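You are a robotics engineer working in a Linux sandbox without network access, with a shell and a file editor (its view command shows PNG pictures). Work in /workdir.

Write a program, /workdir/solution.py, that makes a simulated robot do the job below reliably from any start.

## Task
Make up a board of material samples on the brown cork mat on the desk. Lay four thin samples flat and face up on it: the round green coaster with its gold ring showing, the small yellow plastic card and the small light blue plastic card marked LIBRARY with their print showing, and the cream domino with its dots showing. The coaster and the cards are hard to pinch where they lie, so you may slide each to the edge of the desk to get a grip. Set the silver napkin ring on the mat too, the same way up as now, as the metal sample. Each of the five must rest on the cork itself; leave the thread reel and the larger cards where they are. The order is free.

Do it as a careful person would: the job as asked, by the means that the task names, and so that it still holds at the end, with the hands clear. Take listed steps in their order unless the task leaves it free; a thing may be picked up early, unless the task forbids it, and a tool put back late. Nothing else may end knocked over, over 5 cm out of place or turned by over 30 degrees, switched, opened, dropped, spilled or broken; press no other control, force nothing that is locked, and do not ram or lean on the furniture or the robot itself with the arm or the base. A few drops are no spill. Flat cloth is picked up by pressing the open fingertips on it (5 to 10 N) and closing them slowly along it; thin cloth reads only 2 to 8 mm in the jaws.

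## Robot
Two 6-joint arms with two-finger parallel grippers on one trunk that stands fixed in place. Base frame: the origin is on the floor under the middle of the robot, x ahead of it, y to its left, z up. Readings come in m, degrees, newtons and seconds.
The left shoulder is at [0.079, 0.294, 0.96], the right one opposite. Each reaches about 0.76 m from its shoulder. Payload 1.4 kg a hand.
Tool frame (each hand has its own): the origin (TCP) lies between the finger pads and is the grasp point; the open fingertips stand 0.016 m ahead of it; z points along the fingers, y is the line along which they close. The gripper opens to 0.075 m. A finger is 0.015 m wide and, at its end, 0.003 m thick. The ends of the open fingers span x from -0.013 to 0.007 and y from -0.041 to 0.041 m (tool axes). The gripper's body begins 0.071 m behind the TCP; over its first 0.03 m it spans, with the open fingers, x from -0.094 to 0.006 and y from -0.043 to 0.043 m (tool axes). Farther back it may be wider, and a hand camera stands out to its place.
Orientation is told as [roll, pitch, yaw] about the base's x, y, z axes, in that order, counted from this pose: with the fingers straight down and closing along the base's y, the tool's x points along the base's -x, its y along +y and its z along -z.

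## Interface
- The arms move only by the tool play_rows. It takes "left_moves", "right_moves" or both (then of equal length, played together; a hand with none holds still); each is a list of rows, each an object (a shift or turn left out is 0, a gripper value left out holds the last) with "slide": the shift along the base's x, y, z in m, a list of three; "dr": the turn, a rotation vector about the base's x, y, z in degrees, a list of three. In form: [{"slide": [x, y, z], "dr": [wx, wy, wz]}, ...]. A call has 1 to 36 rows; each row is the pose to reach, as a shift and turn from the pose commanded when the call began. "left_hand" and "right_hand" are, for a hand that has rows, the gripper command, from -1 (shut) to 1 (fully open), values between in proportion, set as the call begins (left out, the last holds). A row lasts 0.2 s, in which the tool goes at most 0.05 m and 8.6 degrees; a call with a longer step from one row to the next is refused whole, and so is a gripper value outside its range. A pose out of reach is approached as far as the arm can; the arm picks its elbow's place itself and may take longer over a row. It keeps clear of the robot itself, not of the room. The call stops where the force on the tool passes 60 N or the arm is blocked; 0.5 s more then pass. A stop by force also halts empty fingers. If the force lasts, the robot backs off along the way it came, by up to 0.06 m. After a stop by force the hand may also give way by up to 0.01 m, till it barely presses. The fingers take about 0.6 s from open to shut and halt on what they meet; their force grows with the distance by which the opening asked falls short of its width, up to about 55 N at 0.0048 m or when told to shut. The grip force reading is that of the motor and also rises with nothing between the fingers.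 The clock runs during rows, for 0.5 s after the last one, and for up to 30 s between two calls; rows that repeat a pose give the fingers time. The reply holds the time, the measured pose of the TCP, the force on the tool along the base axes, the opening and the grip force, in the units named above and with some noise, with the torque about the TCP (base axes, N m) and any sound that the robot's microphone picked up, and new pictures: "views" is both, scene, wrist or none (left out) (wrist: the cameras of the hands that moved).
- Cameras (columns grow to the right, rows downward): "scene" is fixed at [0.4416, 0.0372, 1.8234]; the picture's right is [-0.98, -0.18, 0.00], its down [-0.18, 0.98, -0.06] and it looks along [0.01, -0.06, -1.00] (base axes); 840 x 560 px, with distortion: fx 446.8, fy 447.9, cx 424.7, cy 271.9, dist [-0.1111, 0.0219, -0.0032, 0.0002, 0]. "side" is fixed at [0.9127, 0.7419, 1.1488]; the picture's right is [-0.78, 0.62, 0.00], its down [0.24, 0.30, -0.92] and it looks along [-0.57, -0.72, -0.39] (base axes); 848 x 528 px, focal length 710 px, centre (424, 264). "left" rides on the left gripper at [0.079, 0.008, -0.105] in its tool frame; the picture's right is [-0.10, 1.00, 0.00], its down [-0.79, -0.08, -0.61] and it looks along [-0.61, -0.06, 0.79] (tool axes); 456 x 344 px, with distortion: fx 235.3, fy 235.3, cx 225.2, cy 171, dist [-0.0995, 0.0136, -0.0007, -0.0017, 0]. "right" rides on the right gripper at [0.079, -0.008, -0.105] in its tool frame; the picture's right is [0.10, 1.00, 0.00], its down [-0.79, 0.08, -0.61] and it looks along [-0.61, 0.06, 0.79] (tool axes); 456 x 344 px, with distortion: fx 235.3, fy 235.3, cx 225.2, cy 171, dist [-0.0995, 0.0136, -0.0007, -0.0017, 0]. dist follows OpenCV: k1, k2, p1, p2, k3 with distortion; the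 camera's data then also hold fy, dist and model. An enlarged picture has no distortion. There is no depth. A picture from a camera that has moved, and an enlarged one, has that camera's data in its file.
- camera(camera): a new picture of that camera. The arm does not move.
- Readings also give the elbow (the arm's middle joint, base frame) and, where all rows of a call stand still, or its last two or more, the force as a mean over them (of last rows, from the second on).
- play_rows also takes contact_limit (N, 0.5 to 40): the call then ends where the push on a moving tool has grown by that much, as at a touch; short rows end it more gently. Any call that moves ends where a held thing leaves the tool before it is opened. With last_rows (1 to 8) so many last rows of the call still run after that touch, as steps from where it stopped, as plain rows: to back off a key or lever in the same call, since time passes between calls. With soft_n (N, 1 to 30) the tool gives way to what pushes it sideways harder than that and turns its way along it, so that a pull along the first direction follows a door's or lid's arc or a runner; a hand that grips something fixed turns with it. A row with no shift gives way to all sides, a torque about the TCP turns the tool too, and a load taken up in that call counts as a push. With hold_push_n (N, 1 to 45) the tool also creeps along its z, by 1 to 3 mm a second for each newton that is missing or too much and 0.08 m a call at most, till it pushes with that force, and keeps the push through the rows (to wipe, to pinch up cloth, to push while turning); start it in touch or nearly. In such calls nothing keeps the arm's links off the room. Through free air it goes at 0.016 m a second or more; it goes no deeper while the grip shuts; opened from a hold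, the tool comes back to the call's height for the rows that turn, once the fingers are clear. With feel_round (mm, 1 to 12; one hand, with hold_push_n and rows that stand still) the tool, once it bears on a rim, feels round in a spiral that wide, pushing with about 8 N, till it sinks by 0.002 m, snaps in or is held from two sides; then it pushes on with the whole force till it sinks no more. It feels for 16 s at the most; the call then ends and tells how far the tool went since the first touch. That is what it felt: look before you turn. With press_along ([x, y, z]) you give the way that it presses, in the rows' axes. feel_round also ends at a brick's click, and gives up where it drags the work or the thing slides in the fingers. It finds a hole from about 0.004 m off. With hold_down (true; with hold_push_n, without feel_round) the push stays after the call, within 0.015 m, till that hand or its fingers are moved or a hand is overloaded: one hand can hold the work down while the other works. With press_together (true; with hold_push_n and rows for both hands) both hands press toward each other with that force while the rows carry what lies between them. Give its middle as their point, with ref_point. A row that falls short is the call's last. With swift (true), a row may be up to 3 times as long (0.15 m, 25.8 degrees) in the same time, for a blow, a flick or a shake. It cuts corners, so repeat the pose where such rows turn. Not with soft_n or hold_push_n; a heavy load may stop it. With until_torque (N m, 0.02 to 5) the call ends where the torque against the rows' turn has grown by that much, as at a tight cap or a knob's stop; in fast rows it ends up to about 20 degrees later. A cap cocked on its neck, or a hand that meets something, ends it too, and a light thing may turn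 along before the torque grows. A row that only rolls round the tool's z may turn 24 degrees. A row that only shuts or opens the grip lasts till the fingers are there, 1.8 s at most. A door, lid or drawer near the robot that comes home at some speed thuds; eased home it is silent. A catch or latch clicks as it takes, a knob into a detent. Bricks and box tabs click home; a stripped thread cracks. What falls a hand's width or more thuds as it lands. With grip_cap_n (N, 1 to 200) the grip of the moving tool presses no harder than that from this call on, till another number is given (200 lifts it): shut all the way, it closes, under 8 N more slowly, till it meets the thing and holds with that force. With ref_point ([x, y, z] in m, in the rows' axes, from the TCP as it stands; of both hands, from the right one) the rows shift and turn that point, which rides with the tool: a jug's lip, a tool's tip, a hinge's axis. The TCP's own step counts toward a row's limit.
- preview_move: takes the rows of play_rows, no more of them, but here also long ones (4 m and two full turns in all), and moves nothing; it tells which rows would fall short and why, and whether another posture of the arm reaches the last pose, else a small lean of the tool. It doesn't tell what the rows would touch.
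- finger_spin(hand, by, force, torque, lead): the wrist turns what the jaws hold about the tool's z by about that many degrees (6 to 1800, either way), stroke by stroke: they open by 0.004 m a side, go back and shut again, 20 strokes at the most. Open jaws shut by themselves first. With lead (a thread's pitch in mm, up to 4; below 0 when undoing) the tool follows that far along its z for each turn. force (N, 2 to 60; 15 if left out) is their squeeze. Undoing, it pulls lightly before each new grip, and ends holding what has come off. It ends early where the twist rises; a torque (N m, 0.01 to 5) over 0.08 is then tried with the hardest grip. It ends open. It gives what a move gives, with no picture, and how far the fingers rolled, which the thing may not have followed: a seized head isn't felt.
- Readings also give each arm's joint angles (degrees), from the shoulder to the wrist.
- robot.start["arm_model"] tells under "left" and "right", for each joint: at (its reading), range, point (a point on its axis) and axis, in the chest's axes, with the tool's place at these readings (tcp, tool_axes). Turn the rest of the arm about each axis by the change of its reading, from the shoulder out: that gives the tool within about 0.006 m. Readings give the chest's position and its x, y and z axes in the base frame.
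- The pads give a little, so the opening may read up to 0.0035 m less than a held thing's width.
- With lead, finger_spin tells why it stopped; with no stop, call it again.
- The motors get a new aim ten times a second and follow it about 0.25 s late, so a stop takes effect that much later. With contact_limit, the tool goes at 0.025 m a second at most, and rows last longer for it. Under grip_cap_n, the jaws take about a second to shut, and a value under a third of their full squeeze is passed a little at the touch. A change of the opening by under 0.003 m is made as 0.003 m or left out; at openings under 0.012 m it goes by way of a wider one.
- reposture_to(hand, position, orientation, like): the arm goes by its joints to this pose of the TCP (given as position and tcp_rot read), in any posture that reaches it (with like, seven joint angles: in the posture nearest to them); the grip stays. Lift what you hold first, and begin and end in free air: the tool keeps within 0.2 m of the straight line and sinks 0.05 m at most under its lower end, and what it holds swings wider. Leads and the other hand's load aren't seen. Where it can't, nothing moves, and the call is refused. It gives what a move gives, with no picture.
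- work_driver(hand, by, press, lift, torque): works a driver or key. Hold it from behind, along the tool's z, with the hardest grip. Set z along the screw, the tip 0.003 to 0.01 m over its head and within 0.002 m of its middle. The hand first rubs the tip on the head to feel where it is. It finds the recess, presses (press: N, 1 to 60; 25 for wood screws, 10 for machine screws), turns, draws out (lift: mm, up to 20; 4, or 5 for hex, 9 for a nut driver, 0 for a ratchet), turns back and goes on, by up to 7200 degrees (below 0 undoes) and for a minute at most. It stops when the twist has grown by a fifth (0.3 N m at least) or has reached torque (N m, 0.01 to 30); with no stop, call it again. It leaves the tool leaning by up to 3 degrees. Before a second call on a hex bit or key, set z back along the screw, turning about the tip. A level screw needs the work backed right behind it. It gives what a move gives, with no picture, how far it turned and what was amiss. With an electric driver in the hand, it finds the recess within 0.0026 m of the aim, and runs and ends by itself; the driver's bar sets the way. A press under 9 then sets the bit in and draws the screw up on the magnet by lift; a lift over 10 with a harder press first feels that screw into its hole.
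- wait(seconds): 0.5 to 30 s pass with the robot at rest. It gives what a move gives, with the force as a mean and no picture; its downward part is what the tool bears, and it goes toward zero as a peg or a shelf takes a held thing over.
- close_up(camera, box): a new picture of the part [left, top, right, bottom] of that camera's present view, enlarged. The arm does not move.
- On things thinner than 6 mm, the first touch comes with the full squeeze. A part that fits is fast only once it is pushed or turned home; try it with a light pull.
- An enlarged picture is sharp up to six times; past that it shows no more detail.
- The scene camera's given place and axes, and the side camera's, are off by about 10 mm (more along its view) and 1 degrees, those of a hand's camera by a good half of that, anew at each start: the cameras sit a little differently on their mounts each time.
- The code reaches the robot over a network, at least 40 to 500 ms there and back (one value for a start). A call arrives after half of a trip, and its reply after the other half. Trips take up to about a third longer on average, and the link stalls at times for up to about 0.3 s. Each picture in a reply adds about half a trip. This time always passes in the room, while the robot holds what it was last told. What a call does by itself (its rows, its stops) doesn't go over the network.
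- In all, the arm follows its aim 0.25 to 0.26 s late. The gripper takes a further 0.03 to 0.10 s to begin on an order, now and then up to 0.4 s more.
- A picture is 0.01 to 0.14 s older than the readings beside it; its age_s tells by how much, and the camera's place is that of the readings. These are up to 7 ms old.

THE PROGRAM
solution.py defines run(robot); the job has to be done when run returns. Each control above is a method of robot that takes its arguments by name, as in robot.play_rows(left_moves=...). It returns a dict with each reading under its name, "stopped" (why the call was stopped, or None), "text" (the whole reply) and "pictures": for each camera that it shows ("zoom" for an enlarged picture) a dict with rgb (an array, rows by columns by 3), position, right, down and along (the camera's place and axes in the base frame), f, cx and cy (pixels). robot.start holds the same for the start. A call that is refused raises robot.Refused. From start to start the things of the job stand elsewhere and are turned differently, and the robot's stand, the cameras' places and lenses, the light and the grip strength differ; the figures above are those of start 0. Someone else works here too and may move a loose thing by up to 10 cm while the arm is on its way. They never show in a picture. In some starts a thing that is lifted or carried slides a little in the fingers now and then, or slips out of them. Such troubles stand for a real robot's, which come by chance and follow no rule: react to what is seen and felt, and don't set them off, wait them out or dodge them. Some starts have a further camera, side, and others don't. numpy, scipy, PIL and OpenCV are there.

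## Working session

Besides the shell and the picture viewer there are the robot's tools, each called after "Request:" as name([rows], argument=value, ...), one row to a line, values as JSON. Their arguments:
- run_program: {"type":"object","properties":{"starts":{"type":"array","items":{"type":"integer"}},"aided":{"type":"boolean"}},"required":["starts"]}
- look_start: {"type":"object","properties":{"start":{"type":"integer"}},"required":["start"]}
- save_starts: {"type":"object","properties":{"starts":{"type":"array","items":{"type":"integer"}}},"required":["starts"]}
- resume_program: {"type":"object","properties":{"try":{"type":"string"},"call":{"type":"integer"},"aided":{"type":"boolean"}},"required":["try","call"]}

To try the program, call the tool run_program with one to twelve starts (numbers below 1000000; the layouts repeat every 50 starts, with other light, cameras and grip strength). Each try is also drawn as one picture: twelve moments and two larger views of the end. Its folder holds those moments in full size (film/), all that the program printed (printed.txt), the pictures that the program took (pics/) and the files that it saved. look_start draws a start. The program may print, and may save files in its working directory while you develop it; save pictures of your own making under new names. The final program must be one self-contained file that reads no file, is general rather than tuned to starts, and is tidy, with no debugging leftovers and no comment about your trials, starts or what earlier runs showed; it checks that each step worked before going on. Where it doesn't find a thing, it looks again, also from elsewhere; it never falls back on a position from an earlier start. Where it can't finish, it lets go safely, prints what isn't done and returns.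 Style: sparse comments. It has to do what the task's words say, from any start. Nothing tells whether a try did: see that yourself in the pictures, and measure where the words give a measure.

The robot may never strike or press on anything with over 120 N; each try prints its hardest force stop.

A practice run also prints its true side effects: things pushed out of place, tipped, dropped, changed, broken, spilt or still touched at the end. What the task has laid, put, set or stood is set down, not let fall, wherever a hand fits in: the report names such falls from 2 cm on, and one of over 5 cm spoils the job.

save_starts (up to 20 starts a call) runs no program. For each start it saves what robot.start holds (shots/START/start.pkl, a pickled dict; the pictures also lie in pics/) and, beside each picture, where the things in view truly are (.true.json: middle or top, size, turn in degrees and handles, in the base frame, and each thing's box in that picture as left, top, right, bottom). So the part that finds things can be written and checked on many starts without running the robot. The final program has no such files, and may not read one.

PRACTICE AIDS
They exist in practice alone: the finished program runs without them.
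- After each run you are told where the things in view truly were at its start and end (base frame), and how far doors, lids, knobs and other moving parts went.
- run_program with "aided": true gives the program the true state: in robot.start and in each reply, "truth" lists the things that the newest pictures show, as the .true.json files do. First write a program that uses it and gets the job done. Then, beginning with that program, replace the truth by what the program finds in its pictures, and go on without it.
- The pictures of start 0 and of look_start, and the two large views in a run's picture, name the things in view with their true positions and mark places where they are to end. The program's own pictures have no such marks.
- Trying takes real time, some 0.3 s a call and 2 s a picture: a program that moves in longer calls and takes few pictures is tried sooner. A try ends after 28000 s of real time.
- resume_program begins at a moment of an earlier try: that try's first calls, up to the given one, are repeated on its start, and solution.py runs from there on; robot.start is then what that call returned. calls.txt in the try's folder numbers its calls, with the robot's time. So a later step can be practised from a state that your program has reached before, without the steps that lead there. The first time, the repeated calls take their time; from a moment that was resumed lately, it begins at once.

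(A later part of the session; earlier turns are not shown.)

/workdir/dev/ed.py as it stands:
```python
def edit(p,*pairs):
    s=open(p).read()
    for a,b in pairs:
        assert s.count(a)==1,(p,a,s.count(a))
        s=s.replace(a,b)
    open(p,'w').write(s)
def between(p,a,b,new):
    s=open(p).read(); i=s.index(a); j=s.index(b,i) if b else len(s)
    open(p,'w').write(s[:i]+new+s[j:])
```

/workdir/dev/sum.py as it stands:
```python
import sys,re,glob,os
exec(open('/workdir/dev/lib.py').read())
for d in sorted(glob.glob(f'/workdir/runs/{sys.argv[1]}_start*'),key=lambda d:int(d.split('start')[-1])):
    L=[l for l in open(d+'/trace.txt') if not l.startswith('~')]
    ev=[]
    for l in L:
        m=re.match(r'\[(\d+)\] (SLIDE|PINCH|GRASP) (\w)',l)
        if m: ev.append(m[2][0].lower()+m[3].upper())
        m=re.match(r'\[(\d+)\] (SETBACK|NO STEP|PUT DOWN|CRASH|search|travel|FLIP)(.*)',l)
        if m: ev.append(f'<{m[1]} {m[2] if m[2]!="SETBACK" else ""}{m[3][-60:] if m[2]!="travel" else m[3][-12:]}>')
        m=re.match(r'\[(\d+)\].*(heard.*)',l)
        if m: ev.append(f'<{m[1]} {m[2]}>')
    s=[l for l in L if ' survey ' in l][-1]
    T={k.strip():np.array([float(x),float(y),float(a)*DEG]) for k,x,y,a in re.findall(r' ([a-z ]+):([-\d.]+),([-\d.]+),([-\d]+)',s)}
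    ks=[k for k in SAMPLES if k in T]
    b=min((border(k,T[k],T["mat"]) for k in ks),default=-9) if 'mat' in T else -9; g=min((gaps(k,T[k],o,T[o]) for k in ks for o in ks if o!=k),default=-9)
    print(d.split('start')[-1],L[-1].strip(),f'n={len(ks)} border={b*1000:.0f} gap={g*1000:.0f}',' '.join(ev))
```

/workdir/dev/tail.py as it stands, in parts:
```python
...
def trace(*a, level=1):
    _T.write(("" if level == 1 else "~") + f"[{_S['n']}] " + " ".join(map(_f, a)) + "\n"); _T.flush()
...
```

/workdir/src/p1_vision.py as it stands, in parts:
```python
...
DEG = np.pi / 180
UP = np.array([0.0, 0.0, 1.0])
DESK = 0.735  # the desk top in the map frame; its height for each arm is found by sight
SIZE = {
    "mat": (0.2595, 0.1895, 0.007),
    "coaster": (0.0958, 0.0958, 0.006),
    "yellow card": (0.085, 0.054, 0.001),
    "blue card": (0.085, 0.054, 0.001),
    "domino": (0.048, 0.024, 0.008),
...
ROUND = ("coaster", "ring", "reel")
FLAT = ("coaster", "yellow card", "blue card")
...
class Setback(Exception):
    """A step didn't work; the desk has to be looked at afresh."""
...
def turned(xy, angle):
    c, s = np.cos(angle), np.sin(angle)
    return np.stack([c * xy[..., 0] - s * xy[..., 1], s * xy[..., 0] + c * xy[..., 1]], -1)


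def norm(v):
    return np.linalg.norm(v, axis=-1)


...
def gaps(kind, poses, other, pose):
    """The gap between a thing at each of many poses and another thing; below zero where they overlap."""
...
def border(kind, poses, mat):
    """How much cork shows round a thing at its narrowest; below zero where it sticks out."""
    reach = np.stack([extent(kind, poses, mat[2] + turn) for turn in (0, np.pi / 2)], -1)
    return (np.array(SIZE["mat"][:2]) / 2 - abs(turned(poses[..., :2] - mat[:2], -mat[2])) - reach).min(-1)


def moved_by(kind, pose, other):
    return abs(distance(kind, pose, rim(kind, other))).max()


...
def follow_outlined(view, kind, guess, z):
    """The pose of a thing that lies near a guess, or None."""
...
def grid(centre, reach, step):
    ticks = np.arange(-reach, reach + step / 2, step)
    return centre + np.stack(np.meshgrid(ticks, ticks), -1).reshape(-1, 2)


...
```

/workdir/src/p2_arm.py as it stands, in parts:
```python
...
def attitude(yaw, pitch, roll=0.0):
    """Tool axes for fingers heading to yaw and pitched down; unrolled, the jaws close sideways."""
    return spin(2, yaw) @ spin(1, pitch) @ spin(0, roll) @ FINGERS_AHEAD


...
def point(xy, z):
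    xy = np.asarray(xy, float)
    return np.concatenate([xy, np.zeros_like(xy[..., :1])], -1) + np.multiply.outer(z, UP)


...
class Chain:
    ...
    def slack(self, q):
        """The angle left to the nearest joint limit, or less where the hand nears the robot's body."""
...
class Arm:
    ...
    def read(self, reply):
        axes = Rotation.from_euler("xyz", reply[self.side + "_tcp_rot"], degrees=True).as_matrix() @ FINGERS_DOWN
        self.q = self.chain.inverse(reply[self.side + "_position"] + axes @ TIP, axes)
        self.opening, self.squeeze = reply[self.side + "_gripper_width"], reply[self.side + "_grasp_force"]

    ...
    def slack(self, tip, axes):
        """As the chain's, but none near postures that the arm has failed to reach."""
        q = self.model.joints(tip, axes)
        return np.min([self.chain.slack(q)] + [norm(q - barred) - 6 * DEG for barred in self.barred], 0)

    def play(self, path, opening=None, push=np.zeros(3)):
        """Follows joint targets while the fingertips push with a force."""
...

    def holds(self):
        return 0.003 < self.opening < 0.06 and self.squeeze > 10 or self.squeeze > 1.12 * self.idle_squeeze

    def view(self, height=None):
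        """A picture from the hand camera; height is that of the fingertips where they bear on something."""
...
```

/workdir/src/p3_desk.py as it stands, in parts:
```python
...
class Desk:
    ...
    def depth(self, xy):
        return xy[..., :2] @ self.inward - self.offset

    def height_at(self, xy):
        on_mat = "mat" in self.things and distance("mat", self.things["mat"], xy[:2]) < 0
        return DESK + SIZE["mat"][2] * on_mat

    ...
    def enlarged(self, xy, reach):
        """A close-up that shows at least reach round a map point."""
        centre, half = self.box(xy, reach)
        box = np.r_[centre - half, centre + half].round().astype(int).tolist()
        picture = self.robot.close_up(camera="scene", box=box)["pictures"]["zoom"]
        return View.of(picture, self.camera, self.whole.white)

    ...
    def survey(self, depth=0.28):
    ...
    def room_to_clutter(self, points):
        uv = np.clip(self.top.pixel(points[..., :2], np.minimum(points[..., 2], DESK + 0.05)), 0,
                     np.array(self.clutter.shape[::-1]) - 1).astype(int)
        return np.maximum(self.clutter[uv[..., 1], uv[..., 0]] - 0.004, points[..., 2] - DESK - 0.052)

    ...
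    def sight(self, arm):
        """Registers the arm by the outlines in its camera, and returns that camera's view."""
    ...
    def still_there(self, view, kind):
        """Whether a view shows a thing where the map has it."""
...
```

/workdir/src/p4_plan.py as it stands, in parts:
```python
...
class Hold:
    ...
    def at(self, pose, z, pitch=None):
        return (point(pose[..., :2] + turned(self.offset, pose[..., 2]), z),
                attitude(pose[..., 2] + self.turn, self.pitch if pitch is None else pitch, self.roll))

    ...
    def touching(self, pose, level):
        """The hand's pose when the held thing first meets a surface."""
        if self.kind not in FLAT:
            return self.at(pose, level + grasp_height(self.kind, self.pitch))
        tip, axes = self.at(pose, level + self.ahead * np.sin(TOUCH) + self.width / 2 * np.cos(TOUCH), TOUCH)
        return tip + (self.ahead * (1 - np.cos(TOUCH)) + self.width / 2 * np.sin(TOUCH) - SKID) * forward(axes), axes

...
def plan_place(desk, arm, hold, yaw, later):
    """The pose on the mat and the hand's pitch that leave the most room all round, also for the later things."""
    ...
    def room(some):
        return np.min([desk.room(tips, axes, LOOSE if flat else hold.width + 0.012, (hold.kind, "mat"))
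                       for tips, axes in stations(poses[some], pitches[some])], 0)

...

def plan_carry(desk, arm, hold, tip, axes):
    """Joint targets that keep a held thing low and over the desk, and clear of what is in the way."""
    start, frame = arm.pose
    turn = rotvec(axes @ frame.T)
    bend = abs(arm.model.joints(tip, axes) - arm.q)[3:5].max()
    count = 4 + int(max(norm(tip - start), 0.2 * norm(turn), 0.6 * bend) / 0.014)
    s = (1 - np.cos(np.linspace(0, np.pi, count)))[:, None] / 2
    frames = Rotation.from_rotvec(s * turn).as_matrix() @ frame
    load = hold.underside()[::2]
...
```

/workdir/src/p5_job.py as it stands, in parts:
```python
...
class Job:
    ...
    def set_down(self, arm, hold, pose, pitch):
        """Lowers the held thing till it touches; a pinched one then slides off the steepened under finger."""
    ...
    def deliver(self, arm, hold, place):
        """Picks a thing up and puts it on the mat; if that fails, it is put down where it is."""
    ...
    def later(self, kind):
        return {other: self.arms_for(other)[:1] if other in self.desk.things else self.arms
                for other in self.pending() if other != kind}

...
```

```bash
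cd /workdir && cat src/p5_job.py
```

```text
# ---------------------------------------------------------------- the job

PRESS = 5.0  # newtons on a thing that is slid
PACE = {"coaster": 0.02, "yellow card": 0.006, "blue card": 0.006, "domino": 0.02}  # of a slide, metres a row
ROUNDS = 40


class Job:
    def __init__(self, robot):
        self.robot, self.desk = robot, Desk(robot)
        self.arms = [Arm(robot, "left"), Arm(robot, "right")]
        self.tries, self.slides, self.doubted, self.latest = Counter(), Counter(), {}, None

    # Getting about

    def travel(self, arm, goal, opening):
        """Swings the empty hand to goal joints, arching over what is in the way."""
        def path_at(arch, s):
            return arm.q + np.outer(s, goal - arm.q) - np.outer(np.sin(np.pi * s), [0, arch, 0, 0, 0, 0])

        def shortfall(arch):
            s = np.linspace(0, 1, 31)
            tips, axes = arm.model.pose(path_at(arch, s))
            widest = max(opening, arm.opening)
            fingers = tips[:, None] + hand_points(widest)[0] @ axes.swapaxes(1, 2)
            room = np.minimum(self.desk.room(tips, axes, widest), self.desk.room_to_desk(fingers).min(1))
            wanted = np.minimum(0.035, np.minimum(room[0] + 0.1 * s, room[-1] + 0.1 * (1 - s)) - 0.004)
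            return max((wanted - room).max(), -arm.chain.slack(path_at(arch, s)).min(), 0)

        arch = 0 if self.desk.clutter is None else min(np.arange(0, 25, 3) * DEG, key=shortfall)
        trace("travel", arm.side, goal / DEG, "arch", arch / DEG, self.desk.clutter is not None and shortfall(arch), level=1 if self.desk.clutter is not None and shortfall(arch) > 0.003 else 2)  #D
        arm.play(arm.eased(partial(path_at, arch), 0.04), opening)

    def park(self, arm):
        tip, axes = arm.pose
        if tip[2] < DESK + 0.045:
            if abs(axes[2, 1]) > 0.7 and self.desk.depth(tip) < 0.005 and arm.opening > 0.01:
                arm.line(tip - (0.045 + self.desk.depth(tip)) * forward(axes), axes, opening=0.05)
            arm.line(*approach(*arm.pose), step=0.025)
        if abs(arm.q - arm.rest).max() > 4 * DEG:
            self.travel(arm, arm.rest, OPEN)

    def hover(self, arm, kind, tip, axes, opening):
        self.travel(arm, arm.model.joints(tip, axes), opening)
        self.confirm(self.desk.sight(arm), kind)

    # Looking

    def confirm(self, view, kind):
        """Stops a step whose thing seems to have moved, unless the scene camera has since shown it unmoved."""
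        pose = self.desk.things[kind]
        if self.desk.still_there(view, kind) or kind in self.doubted and moved_by(kind, pose, self.doubted[kind]) < 0.002:
            return
        self.doubted[kind] = pose
        raise Setback(f"the {kind} isn't where it was")

    def viewpoints(self, arm, targets):
        """Joints from which the hand camera faces one of some map points, with that point's index and distance."""
        yaw, pitch, roll, away, target = combinations(np.arange(-75, 76, 15) * DEG, np.arange(25, 91, 13) * DEG,
                                                      np.arange(-90, 91, 45) * DEG, [0.27, 0.34, 0.42], range(len(targets)))
        axes = attitude(yaw, pitch, roll)
        gaze = axes @ arm.model.mount[1] @ [0, -0.35, 0.94]
        tips = point(np.array(targets)[target, :2], DESK) - away[:, None] * gaze - axes @ arm.model.mount[0]
        qs = arm.model.joints(tips, axes)
        usable = (arm.chain.slack(qs) > 8 * DEG) & (tips[:, 2] > DESK + 0.125) & (gaze[:, 2] < -0.6)
        usable &= (tips[:, 1] * arm.outward > -0.12) & (tips[:, 0] > 0.33) & (qs[:, 1] > -115 * DEG)
        return qs[usable], target[usable], away[usable]

    def register(self, arm):
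        """Shows the hand camera the mat and the flat things from many postures."""
        desk = self.desk
        marks = {kind: desk.things[kind] for kind in OUTLINED if kind in desk.things}
        qs, target, away = self.viewpoints(arm, [pose for kind, pose in marks.items()
                                                 if kind == "mat" or self.arms_for(kind)[0] is arm])
        arm.model.forget()
        visited = [(away - abs(qs[:, 4:]).sum(1) - 10 * target).argmax()]
        while len(arm.model.fixes) < 8:
            if len(visited) > 16:
                raise Setback(f"the {arm.side} arm couldn't be registered to the desk")
            self.travel(arm, qs[visited[-1]], OPEN)
            arm.mounted = arm.mounted or arm.find_mount()
            if arm.mounted or len(visited) > 7:
                desk.sight(arm)
            novelty = norm((qs[:, None] - qs[visited]) * [2, 1, 1, 1, 1, 0.7]).min(1)
            visited.append((novelty - 10 * target * (len(arm.model.fixes) < 3)).argmax())
        self.travel(arm, arm.rest, 0)
        arm.idle_squeeze = arm.squeeze
        desk.survey()
        trace("registered", arm.model.values[:3] * 1000, arm.model.values[3:] / DEG, arm.idle_squeeze)  #D
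        if any(moved_by(kind, pose, desk.things.get(kind, pose)) > 0.003 for kind, pose in marks.items()):
            raise Setback("things moved while the arm was registered")
        arm.registered = True

    def missing(self):
        return [kind for kind in ("mat",) + SAMPLES if kind not in self.desk.things]

    def search(self, arm):
        """Looks for the missing things with a hand camera."""
        desk = self.desk
        for y, depth in itertools.product(np.array([0.02, 0.24, 0.46]) * arm.outward, (0.08, 0.22)):
            target = np.array([(desk.offset + depth - desk.inward[1] * y) / desk.inward[0], y])
            qs, _, away = self.viewpoints(arm, [target])
            if self.missing() and len(qs):
                steepness = -(arm.model.pose(qs)[1] @ arm.model.mount[1] @ [0, -0.35, 0.94])[:, 2]
                self.travel(arm, qs[(steepness - away - 0.1 * abs(qs[:, 5])).argmax()], 0)
                desk.locate(from_above([desk.sight(arm)]), self.missing())
                trace("search", self.missing())  #D
        self.park(arm)

    def look(self):
        for arm in self.arms:
            self.park(arm)
        self.desk.survey()
        if self.missing():
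            self.desk.survey(0.42)
        for arm in self.arms:
            if not arm.registered and "mat" in self.desk.things:
                self.register(arm)
        for arm in self.arms:
            if arm.registered and self.missing() and self.tries["search"] < 4:
                self.search(arm)
        self.tries["search"] += bool(self.missing())

    # Handling

    def bear_down(self, arm, tip, axes, force):
        arm.reach(tip + 0.008 * UP, axes, within=0.003)
        arm.line(tip, axes, step=0.004)
        arm.play([arm.model.joints(tip, axes)] * 5, push=-force * UP)
        trace("pressed", (arm.pose[0] - tip) * 1000)  #D

    def slide(self, arm, stops, press, anchor=None):
        """Drags a thing through stops under the shut fingertips, while the other hand may hold the mat."""
        desk, kind = self.desk, press.kind
        z = max(map(desk.height_at, stops)) + SIZE[kind][2] + 0.004 * np.cos(press.pitch)
        aim, axes = press.at(stops[0], z)
        lead = aim[:2] - stops[0][:2]
        trace("SLIDE", kind, arm.side, np.array(stops)[:, :2].ravel(), np.array([stops[0][2] + press.turn, press.pitch, press.roll]) / DEG, press.score)  #D
        if anchor:
            self.hover(self.other(arm), "mat", *approach(*anchor), 0)
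            self.bear_down(self.other(arm), *anchor, 1.5 * PRESS)
        self.hover(arm, kind, *approach(aim, axes), 0)
        self.bear_down(arm, aim, axes, PRESS)
        peek(aim)  #D
        if kind in FLAT:
            self.confirm(arm.view(z), kind)
        self.slides[kind] += 1
        now, slip = stops[0], 0
        for start, goal in zip(stops, stops[1:]):
            for _ in range(8):
                left = (goal - now) * [1, 1, 0]
                if slip > 0.012 or left @ (goal - start) < 0.002 * norm(goal - start):
                    break
                stroke = left * np.clip(norm(left) - 0.008, min(norm(left), 0.02), 0.07) / norm(left)
                arm.line(aim + stroke, axes, PACE[kind], (aim, axes), push=PRESS * (0.3 * left / norm(left) - UP))
                aim = aim + stroke
                reckoned = np.r_[arm.pose[0][:2] - lead, now[2]]
                seen = follow_outlined(arm.view(z), kind, reckoned, desk.height_at(goal)) if kind in FLAT else None
                now = reckoned if seen is None else seen
                slip = norm(now[:2] - reckoned[:2])
                trace("slid", (arm.pose[0] - aim) * 1000, "now", (now - goal)[:2] * 1000, "slip", slip * 1000)  #D
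        peek(aim)  #D
        arm.line(arm.pose[0] + 0.015 * UP, arm.pose[1], step=0.008)

    def pinch(self, arm, hold):
        """Takes an overhanging thing by its faces and tips it up about its far side."""
        rise = hold.bite * np.tan(hold.pitch)
        tip, axes = hold.at(self.desk.things[hold.kind], DESK + (hold.width - rise) / 2)
        behind = tip - min(hold.bite + 0.018, 0.05) * forward(axes)
        snug = rise * np.cos(hold.pitch) + hold.width
        trace("PINCH", hold.kind, arm.side, "depth", self.desk.depth(self.desk.things[hold.kind]), "bite", hold.bite, hold.pitch / DEG, hold.score, arm.model.joints(tip, axes) / DEG)  #D
        self.hover(arm, hold.kind, behind + 0.08 * UP, axes, OPEN)
        arm.reach(behind, axes, within=0.003, opening=snug + 0.026, step=0.02)
        arm.reach(tip, axes)
        peek(tip)  #D
        lifted = point(tip[:2], DESK + hold.width / 2 + hold.ahead * np.sin(hold.pitch))
        with suppress(Slipped):  # the closing jaws touch the thing off and on
            arm.grip(max(snug + 0.005, 0.013))
        with suppress(Slipped):
            arm.play(arm.straight(arm.pose, (lifted, axes))(np.array([0.6, 0.9, 1, 1, 1])), opening=0)
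        peek(tip)  #D
        trace("pinched", arm.opening, arm.squeeze, (arm.pose[0] - lifted) * 1000)  #D
        arm.line(lifted + point(0.02 * self.desk.inward, 0.009), axes)

    def grasp(self, arm, hold):
        """Takes the domino or the ring by its sides."""
        kind = hold.kind
        tip, axes = hold.touching(self.desk.things[kind], self.desk.foot(kind))
        trace("GRASP", kind, arm.side, hold.width, hold.pitch / DEG, hold.score, arm.model.joints(tip, axes) / DEG)  #D
        opening = self.desk.spread(tip, axes, hold)
        self.hover(arm, kind, *approach(tip, axes, 0.07), opening)
        arm.reach(tip + (SIZE[kind][2] + 0.004) * UP, axes)
        if kind == "ring":
            self.confirm(arm.view(), kind)
        arm.line(tip, axes, step=0.006, push=-1.2 * (kind == "domino") * UP)
        trace("lowered", (arm.pose[0] - tip) * 1000)  #D
        arm.grip(0)
        peek(tip)  #D
        trace("grasped", arm.opening, arm.squeeze, (arm.pose[0] - tip) * 1000)  #D
        if not -0.006 < arm.opening - hold.width < 0.003:
            arm.grip(opening)
            raise Setback(f"the {kind} wasn't caught squarely")
        arm.line(tip + 0.014 * UP, axes)

    def recheck(self, arm, hold):
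        """Looks at the held thing and the mat; True if either has shifted enough to plan afresh."""
        desk = self.desk
        view = desk.enlarged(desk.things["mat"][:2], 0.2)
        shifted = not desk.still_there(view, "mat")
        if shifted:
            known = dict(desk.things)
            desk.survey()
            desk.things = {kind: desk.things.get(kind, pose) for kind, pose in known.items()}
            shifted = moved_by("mat", known["mat"], desk.things["mat"]) > 0.003
        desk.sight(arm)
        if hold.kind in FLAT:
            tip, axes = arm.pose
            level_tip, level_axes = hold.at(np.zeros(3), DESK + hold.width / 2, 0.0)
            levelling = level_axes @ axes.T
            view.origin, view.axes = level_tip + levelling @ (view.origin - tip), levelling @ view.axes
            seen = follow_outlined(view, hold.kind, np.zeros(3), DESK)
            if seen is not None:
                seen[2] *= hold.kind not in ROUND
                hold.offset, hold.turn = turned(hold.offset - seen[:2], -seen[2]), hold.turn - seen[2]
                shifted |= moved_by(hold.kind, np.zeros(3), seen) > 0.005
        return shifted

    def set_down(self, arm, hold, pose, pitch):
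        """Lowers the held thing till it touches; a pinched one then slides off the steepened under finger."""
        level = self.desk.height_at(pose)
        tip, axes = hold.touching(pose, level)
        trace("SET", hold.kind, pose, pitch / DEG, arm.model.joints(tip, axes) / DEG)  #D
        arm.reach(tip + 0.008 * UP, axes, within=0.0025)
        arm.line(tip - 0.001 * UP, axes, step=0.004, push=-1.0 * (hold.kind not in FLAT) * UP)
        peek(tip)  #D
        if hold.kind in FLAT:
            arm.grip(hold.width + 0.012)
            arm.line(*hold.releasing(pose, level, pitch), opening=LOOSE, step=0.025)
            trace("  lowered", (arm.pose[0] - hold.releasing(pose, level, pitch)[0]) * 1000)  #D
            peek(tip)  #D
            arm.line(*hold.releasing(pose, level, pitch, withdrawn=True), step=0.006)
            peek(tip)  #D
        else:
            arm.grip(hold.width + 0.003)
            tip = arm.pose[0]
            arm.line(tip + 0.005 * UP, axes)
            arm.line(tip + 0.035 * UP, axes, opening=self.desk.spread(tip, axes, hold))

    def deliver(self, arm, hold, place):
        """Picks a thing up and puts it on the mat; if that fails, it is put down where it is."""
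        desk = self.desk
        try:
            (self.pinch if hold.kind in FLAT else self.grasp)(arm, hold)
            del desk.things[hold.kind]
            self.slides[hold.kind] = 0
            for _ in range(3):
                if not arm.holds():
                    raise Setback(f"the {hold.kind} isn't in the fingers")
                tip, axes = hold.touching(place[0], DESK + SIZE["mat"][2])
                arm.play(plan_carry(desk, arm, hold, tip + 0.013 * UP, axes))
                if not self.recheck(arm, hold):
                    return self.set_down(arm, hold, *place)
                place = plan_place(desk, arm, hold, place[0][2], self.later(hold.kind))
                if place is None:
                    break
            raise Setback(f"there is no place for the {hold.kind}")
        except Setback:
            if arm.holds():
                trace("PUT DOWN")  #D
                tip, axes = arm.pose
                level = axes @ attitude(0.0, np.arcsin(-axes[2, 2]), hold.roll).T
                yaw = np.arctan2(level[1, 0], level[0, 0]) - hold.turn
                xy = tip[:2] - turned(hold.offset, yaw)
                self.set_down(arm, hold, np.r_[xy + max(0.06 - desk.depth(xy), 0) * desk.inward, yaw], 45 * DEG)
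            raise

    # Choosing

    def arms_for(self, kind):
        """The arms that may reach a thing, the nearer one first."""
        away = [norm(self.desk.things[kind][:2] - arm.chain.base[:2]) for arm in self.arms]
        return [self.arms[i] for i in np.argsort(away) if away[i] <= max(min(away), REACH[kind])]

    def other(self, arm):
        return self.arms[arm is self.arms[0]]

    def pending(self):
        return [kind for kind in SAMPLES if not self.desk.on_cork(kind)]

    def later(self, kind):
        return {other: self.arms_for(other)[:1] if other in self.desk.things else self.arms
                for other in self.pending() if other != kind}

    def next_step(self, arm, kind):
        """What an arm can do to bring a thing nearer its place, as a function; None if nothing."""
        desk, pose = self.desk, self.desk.things[kind]
        astride = kind != "ring" and gaps(kind, pose, "mat", desk.things["mat"]) < -0.015
        slide = astride and plan_nudge(desk, arm, kind)
        if not slide and (kind not in FLAT or desk.depth(pose) < inset(desk, kind) + 0.002 + 0.002 * self.slides[kind]):
            for hold in plan_holds(desk, arm, kind, pose):
                place = plan_place(desk, arm, hold, pose[2], self.later(kind))
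                if place:
                    return partial(self.deliver, arm, hold, place)
        if not slide and kind != "ring":
            slide = (plan_slide_to_edge if kind in FLAT else plan_fetch)(desk, arm, kind)
        if not slide or gaps(kind, pose, "mat", desk.things["mat"]) > -0.002:
            return slide and partial(self.slide, arm, *slide)
        anchor = plan_anchor(desk, self.other(arm), slide[0])
        return anchor and partial(self.slide, arm, *slide, anchor)

    def advance(self):
        """Takes one step with one of the things that aren't in place; False if there is none to take."""
        desk = self.desk
        seen = [kind for kind in self.pending() if {kind, "mat"} <= desk.things.keys()]
        for kind in sorted(seen, key=lambda kind: (self.tries[kind] // 5, kind != self.latest)):
            for arm in self.arms_for(kind):
                step = self.next_step(arm, kind)
                if step:
                    self.tries[kind] += 1
                    self.latest = kind
                    step()
                    return True
                trace("NO STEP", kind, arm.side)  #D
        return False

    def work(self):
        idle = 0
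        for turn in range(ROUNDS + 1):
            try:
                self.look()
                if not self.pending() or turn == ROUNDS or idle == 3:
                    break
                idle = 0 if self.advance() else idle + 1
            except (Setback, self.robot.Refused) as setback:
                trace("SETBACK", setback)  #D
                print(f"Looking again: {setback}.")
        for kind in self.pending():
            print(f"Not done: the {kind} " + ("isn't in place on the mat." if kind in self.desk.things else "wasn't found."))


def run(robot):
    Job(robot).work()
```

```bash
cd /workdir && cat dev/tail.py dev/s.sh dev/tr.sh && ls && ls tries 2>/dev/null | tail -5
```

```text
# ---- development hooks
import pickle, time, traceback
np.set_printoptions(precision=4, suppress=True, linewidth=250)
_T = open("trace.txt", "w"); _S = {"n": 0, "t": 0}
def _f(a):
    if isinstance(a, (np.ndarray, float, np.floating)):
        a = np.asarray(a, float); return str(np.round(a, 4 if a.size and np.nanmax(abs(a)) < 1.0 else 2))
    return str(a)
def trace(*a, level=1):
    _T.write(("" if level == 1 else "~") + f"[{_S['n']}] " + " ".join(map(_f, a)) + "\n"); _T.flush()
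_L = open("moves.pkl", "wb")
def trace_reply(arm, r):
    s = arm.side; aims = arm.__dict__.pop("sent", None)
    pickle.dump(dict(n=_S["n"], side=s, aims=aims, q=arm.q, F=r[s + "_contact_force"], T=r[s + "_wrist_torque"], way=arm.way.copy(), values=arm.model.values), _L); _L.flush()
    x = [l for l in r["text"].split("\n") if not l.startswith(("left_", "right_", "chest", "time")) and "allow a turn" not in l and "mean" not in l]
    trace("  play", s, r["time_s"], arm.pose[0], "w", arm.opening, r[s + "_grasp_force"], "F", r[s + "_contact_force"], *x, level=1 if x else 2)
_G = open("sights.pkl", "wb")
def trace_sight(desk, arm, outlines, fit, tip, axes):
    pickle.dump(dict(n=_S["n"], side=arm.side, q=arm.q, way=arm.way, mount=arm.model.mount, values=arm.model.values, x=fit.x, fun=fit.fun, tip=tip, axes=axes, held=arm.holds(),
        outlines=[(o.kind, o.rays, o.pixel_angle, desk.things[o.kind], desk.foot(o.kind)) for o in outlines], info=fit.jac.T @ fit.jac, things=dict(desk.things)), _G); _G.flush()
def trace_survey(desk):
    trace("survey", desk.inward, desk.offset, " ".join(f"{k}:{p[0]:.3f},{p[1]:.3f},{p[2]/DEG:.0f}" for k, p in desk.things.items()))
    im = desk.top.rgb[..., ::-1].copy(); im[(desk.clutter > 0) & (desk.clutter < 0.0015)] = (0, 255, 0)
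    for k, p in desk.things.items():
        cv2.polylines(im, [desk.top.pixel(rim(k, p), desk.foot(k) + SIZE[k][2]).round().astype(np.int32)], True, (255, 0, 0), 1)
    n, o = desk.inward, desk.offset
    cv2.polylines(im, [desk.top.pixel(np.array([[(o - n[1] * y) / n[0], y] for y in (-.7, .7)])).round().astype(np.int32)], True, (0, 0, 255), 1)
    cv2.imwrite(f"map{_S['n']:03d}.jpg", im)
    t = desk.top; pickle.dump((cv2.imencode(".png", t.rgb)[1], t.origin, t.axes, t.matrix, t.white, dict(desk.things), n, o, _S.get("truth")), open(f"top{_S['n']:03d}.pkl", "wb"))
def peek(P, half=70):
    r = _S["robot"]
    if not PEEK or "side" not in r.start["pictures"]: return
    v = View.of(r.start["pictures"]["side"]); u, w = v.pixel(np.asarray(P[:2]), P[2])
    half = int(min(170, half * 0.6 / norm(v.origin - P)))
    u = int(np.clip(u, half * 1.6, 847 - half * 1.6)); w = int(np.clip(w, half, 527 - half))
    r.close_up(camera="side", box=[int(u - half * 1.6), w - half, int(u + half * 1.6), w + half]); trace("peek")
class _Spy:
    def __init__(s, r): s._r = r; s.start = r.start; s.Refused = r.Refused
    def __getattr__(s, name):
        def call(**kw):
            out = getattr(s._r, name)(**kw); _S["n"] += 1
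            if out.get("truth"):
                _S["truth"] = out["truth"]
                for x in out["truth"]:
                    if x["name"] in ("coaster", "cork mat", "expired card", "domino", "napkin ring"):
                        key = (x["name"], tuple(x["centre"]), x.get("yaw"), x.get("tilt"))
                        if key not in _S: _S[key] = 1; trace("    TRUE", *key)
            return out
        return call
_run = run
def run(robot):
    _S["robot"] = _Spy(robot); t = time.process_time()
    try: _run(_S["robot"])
    except Exception: trace("CRASH", traceback.format_exc()); raise
    finally: trace("cpu", time.process_time() - t)
#!/bin/bash
python3 dev/sum.py $1 | sed -E "s/ the ([a-z ]+) isn't where it was/?\1/g; s/the [a-z]+ arm stopped short: out of reach/OOR/g; s/<[0-9]+ search[^>]*>/s/g; s/[^0-9<]*commanded pose is now the measured one/ STOP/g" | cut -c1-700
#!/bin/bash
# tr.sh run from to [v]
awk -v a=$2 -v b=$3 -v v=$4 '{ if (match($0,/^~?\[[0-9]+\]/)) { n=substr($0,RSTART,RLENGTH); verbose=(substr(n,1,1)=="~"); gsub(/[^0-9]/,"",n); n+=0 } if (n>=a && n<=b && (v=="v" || !verbose)) print }' runs/$1/trace.txt | grep -v -e 'ring?' -e 'reel?' -e ' peek' | sed -E 's/np.float64//g; s/([0-9]\.[0-9]{4})[0-9]+/\1/g; s/  +/ /g' | cut -c1-230
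__pycache__
dev
pics
runs
shots
solution.py
src
start0
view
```

```bash
cd /workdir && cat > /tmp/e1.py <<'EOF'
exec(open('dev/ed.py').read())
edit('src/p2_arm.py', ('''    def holds(self):
        return 0.003 < self.opening < 0.06 and self.squeeze > 10 or self.squeeze > 1.12 * self.idle_squeeze

''', ''))
edit('dev/tail.py', ('held=arm.holds()', 'held=0.003 < arm.opening < 0.06 and arm.squeeze > 10 or arm.squeeze > 1.12 * arm.idle_squeeze'))
edit('src/p4_plan.py', ('''def plan_carry(desk, arm, hold, tip, axes):''', '''def plan_put_back(desk, arm, hold):
    """The nearest pose in which the held thing would lie level and free."""
    tip, axes = arm.pose
    level = axes @ attitude(0.0, np.arcsin(-axes[2, 2]), hold.roll).T
    yaw = np.arctan2(level[1, 0], level[0, 0]) - hold.turn
    here = tip[:2] - turned(hold.offset, yaw)
    poses = point(grid(here, 0.15, 0.01), yaw)
    rooms = [desk.depth(poses) - 0.05, 0.1 * arm.slack(*hold.touching(poses, DESK)),
             desk.room_to_clutter(point(poses[:, :2], DESK)) - SIZE[hold.kind][0] / 2,
             desk.room(*hold.touching(poses, DESK), hold.width + 0.02, ("mat",))]
    for other, pose in desk.things.items():
        gap = gaps(hold.kind, poses, other, pose)
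        rooms.append(np.maximum(gap, border(hold.kind, poses, pose)) if other == "mat" else gap)
    return poses[(np.minimum(np.min(rooms, 0), 0.01) - 0.05 * norm(poses[:, :2] - here)).argmax()]


def plan_carry(desk, arm, hold, tip, axes):'''))
s = open('src/p5_job.py').read()
a = s.index('    def recheck(self, arm, hold):'); b = s.index('    def set_down(')
s = s[:a] + '''    def shift_in_hand(self, view, arm, hold):
        """A pinched thing's pose against where the hold has it, or None if the view doesn't show it there."""
        tip, axes = arm.pose
        level_tip, level_axes = hold.at(np.zeros(3), DESK + hold.width / 2, 0.0)
        levelling = level_axes @ axes.T
        view.origin, view.axes = level_tip + levelling @ (view.origin - tip), levelling @ view.axes
        seen = follow_outlined(view, hold.kind, np.zeros(3), DESK)
        return None if seen is None else seen * [1, 1, hold.kind not in ROUND]

    def carries(self, arm, hold):
        """Whether the thing is in the fingers; a card hardly parts them, so it is looked for unless plainly felt."""
        if arm.opening > hold.width + 0.005:
            return False
        if hold.width > 0.003:
            return arm.opening > 0.002
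        if arm.squeeze > 1.2 * arm.idle_squeeze:
            return True
        seen = self.shift_in_hand(self.desk.enlarged(arm.pose[0][:2], 0.15), arm, hold)
        trace("carries?", arm.squeeze, arm.idle_squeeze, seen)  #D
        if seen is None:
            return arm.squeeze > 1.08 * arm.idle_squeeze
        return norm(seen[:2]) < 0.012 or arm.squeeze > 1.12 * arm.idle_squeeze

    def recheck(self, arm, hold):
        """Looks at the held thing and the mat; True if either has shifted enough to plan afresh."""
        desk = self.desk
        view = desk.enlarged(desk.things["mat"][:2], 0.2)
        shifted = not desk.still_there(view, "mat")
        if shifted:
            known = dict(desk.things)
            desk.survey()
            desk.things = {kind: desk.things.get(kind, pose) for kind, pose in known.items()}
            shifted = moved_by("mat", known["mat"], desk.things["mat"]) > 0.003
        desk.sight(arm)
        seen = self.shift_in_hand(view, arm, hold) if hold.kind in FLAT else None
        if seen is not None:
            hold.offset, hold.turn = turned(hold.offset - seen[:2], -seen[2]), hold.turn - seen[2]
            shifted |= moved_by(hold.kind, np.zeros(3), seen) > 0.005
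        return shifted

    def carry(self, arm, hold, pose):
        tip, axes = hold.touching(pose, self.desk.height_at(pose))
        arm.play(plan_carry(self.desk, arm, hold, tip + 0.013 * UP, axes))

''' + s[b:]
a = s.index('    def deliver('); b = s.index('    # Choosing')
s = s[:a] + '''    def deliver(self, arm, hold, place):
        """Picks a thing up and puts it on the mat; if that fails, it is put down nearby."""
        desk, kind = self.desk, hold.kind
        try:
            (self.pinch if kind in FLAT else self.grasp)(arm, hold)
            del desk.things[kind]
            self.slides[kind] = 0
            for _ in range(4):
                if place is None or not self.carries(arm, hold):
                    break
                with suppress(Slipped):
                    self.carry(arm, hold, place[0])
                    if not self.recheck(arm, hold):
                        return self.set_down(arm, hold, *place)
                    place = plan_place(desk, arm, hold, place[0][2], self.later(kind))
            raise Setback(f"the {kind} didn't get to the mat")
        except (Setback, self.robot.Refused):
            if self.carries(arm, hold):
                desk.things.pop(kind, None)
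                pose = plan_put_back(desk, arm, hold)
                trace("PUT DOWN", pose)  #D
                with suppress(Setback):
                    self.carry(arm, hold, pose)
                self.set_down(arm, hold, pose, 45 * DEG)
            raise

''' + s[b:]
open('src/p5_job.py','w').write(s)
EOF
python3 /tmp/e1.py && dev/build.sh dev && grep -h 'pinched' runs/01[0-3]*/trace.txt | head -3; cat dev/sum.py; ls dev
```

```text
1735 solution.py
[107] pinched 0.0051 56.0 [ 0.4981 -0.4873 -0.1242]
[173] pinched 0.0 56.2 [-0.3216 -0.7384  0.3961]
[220] pinched 0.0 55.8 [-1.24  0.84 -0.13]
import sys,re,glob,os
exec(open('/workdir/dev/lib.py').read())
for d in sorted(glob.glob(f'/workdir/runs/{sys.argv[1]}_start*'),key=lambda d:int(d.split('start')[-1])):
    L=[l for l in open(d+'/trace.txt') if not l.startswith('~')]
    ev=[]
    for l in L:
        m=re.match(r'\[(\d+)\] (SLIDE|PINCH|GRASP) (\w)',l)
        if m: ev.append(m[2][0].lower()+m[3].upper())
        m=re.match(r'\[(\d+)\] (SETBACK|NO STEP|PUT DOWN|CRASH|search|travel|FLIP)(.*)',l)
        if m: ev.append(f'<{m[1]} {m[2] if m[2]!="SETBACK" else ""}{m[3][-60:] if m[2]!="travel" else m[3][-12:]}>')
        m=re.match(r'\[(\d+)\].*(heard.*)',l)
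        if m: ev.append(f'<{m[1]} {m[2]}>')
    s=[l for l in L if ' survey ' in l][-1]
    T={k.strip():np.array([float(x),float(y),float(a)*DEG]) for k,x,y,a in re.findall(r' ([a-z ]+):([-\d.]+),([-\d.]+),([-\d]+)',s)}
    ks=[k for k in SAMPLES if k in T]
    b=min((border(k,T[k],T["mat"]) for k in ks),default=-9) if 'mat' in T else -9; g=min((gaps(k,T[k],o,T[o]) for k in ks for o in ks if o!=k),default=-9)
    print(d.split('start')[-1],L[-1].strip(),f'n={len(ks)} border={b*1000:.0f} gap={g*1000:.0f}',' '.join(ev))
base.py
base2.py
build.sh
cal0.pkl
cal0.py
cal1.py
ed.py
geo.py
kin.py
lag.py
lib.py
mont.py
peeks.py
rel.py
resight.py
s.sh
sights.pkl
sights.py
slides.py
sum.py
t_vis.py
tail.py
tr.sh
vis0.py
x_body.py
x_nudge.py
x_slip.py
```

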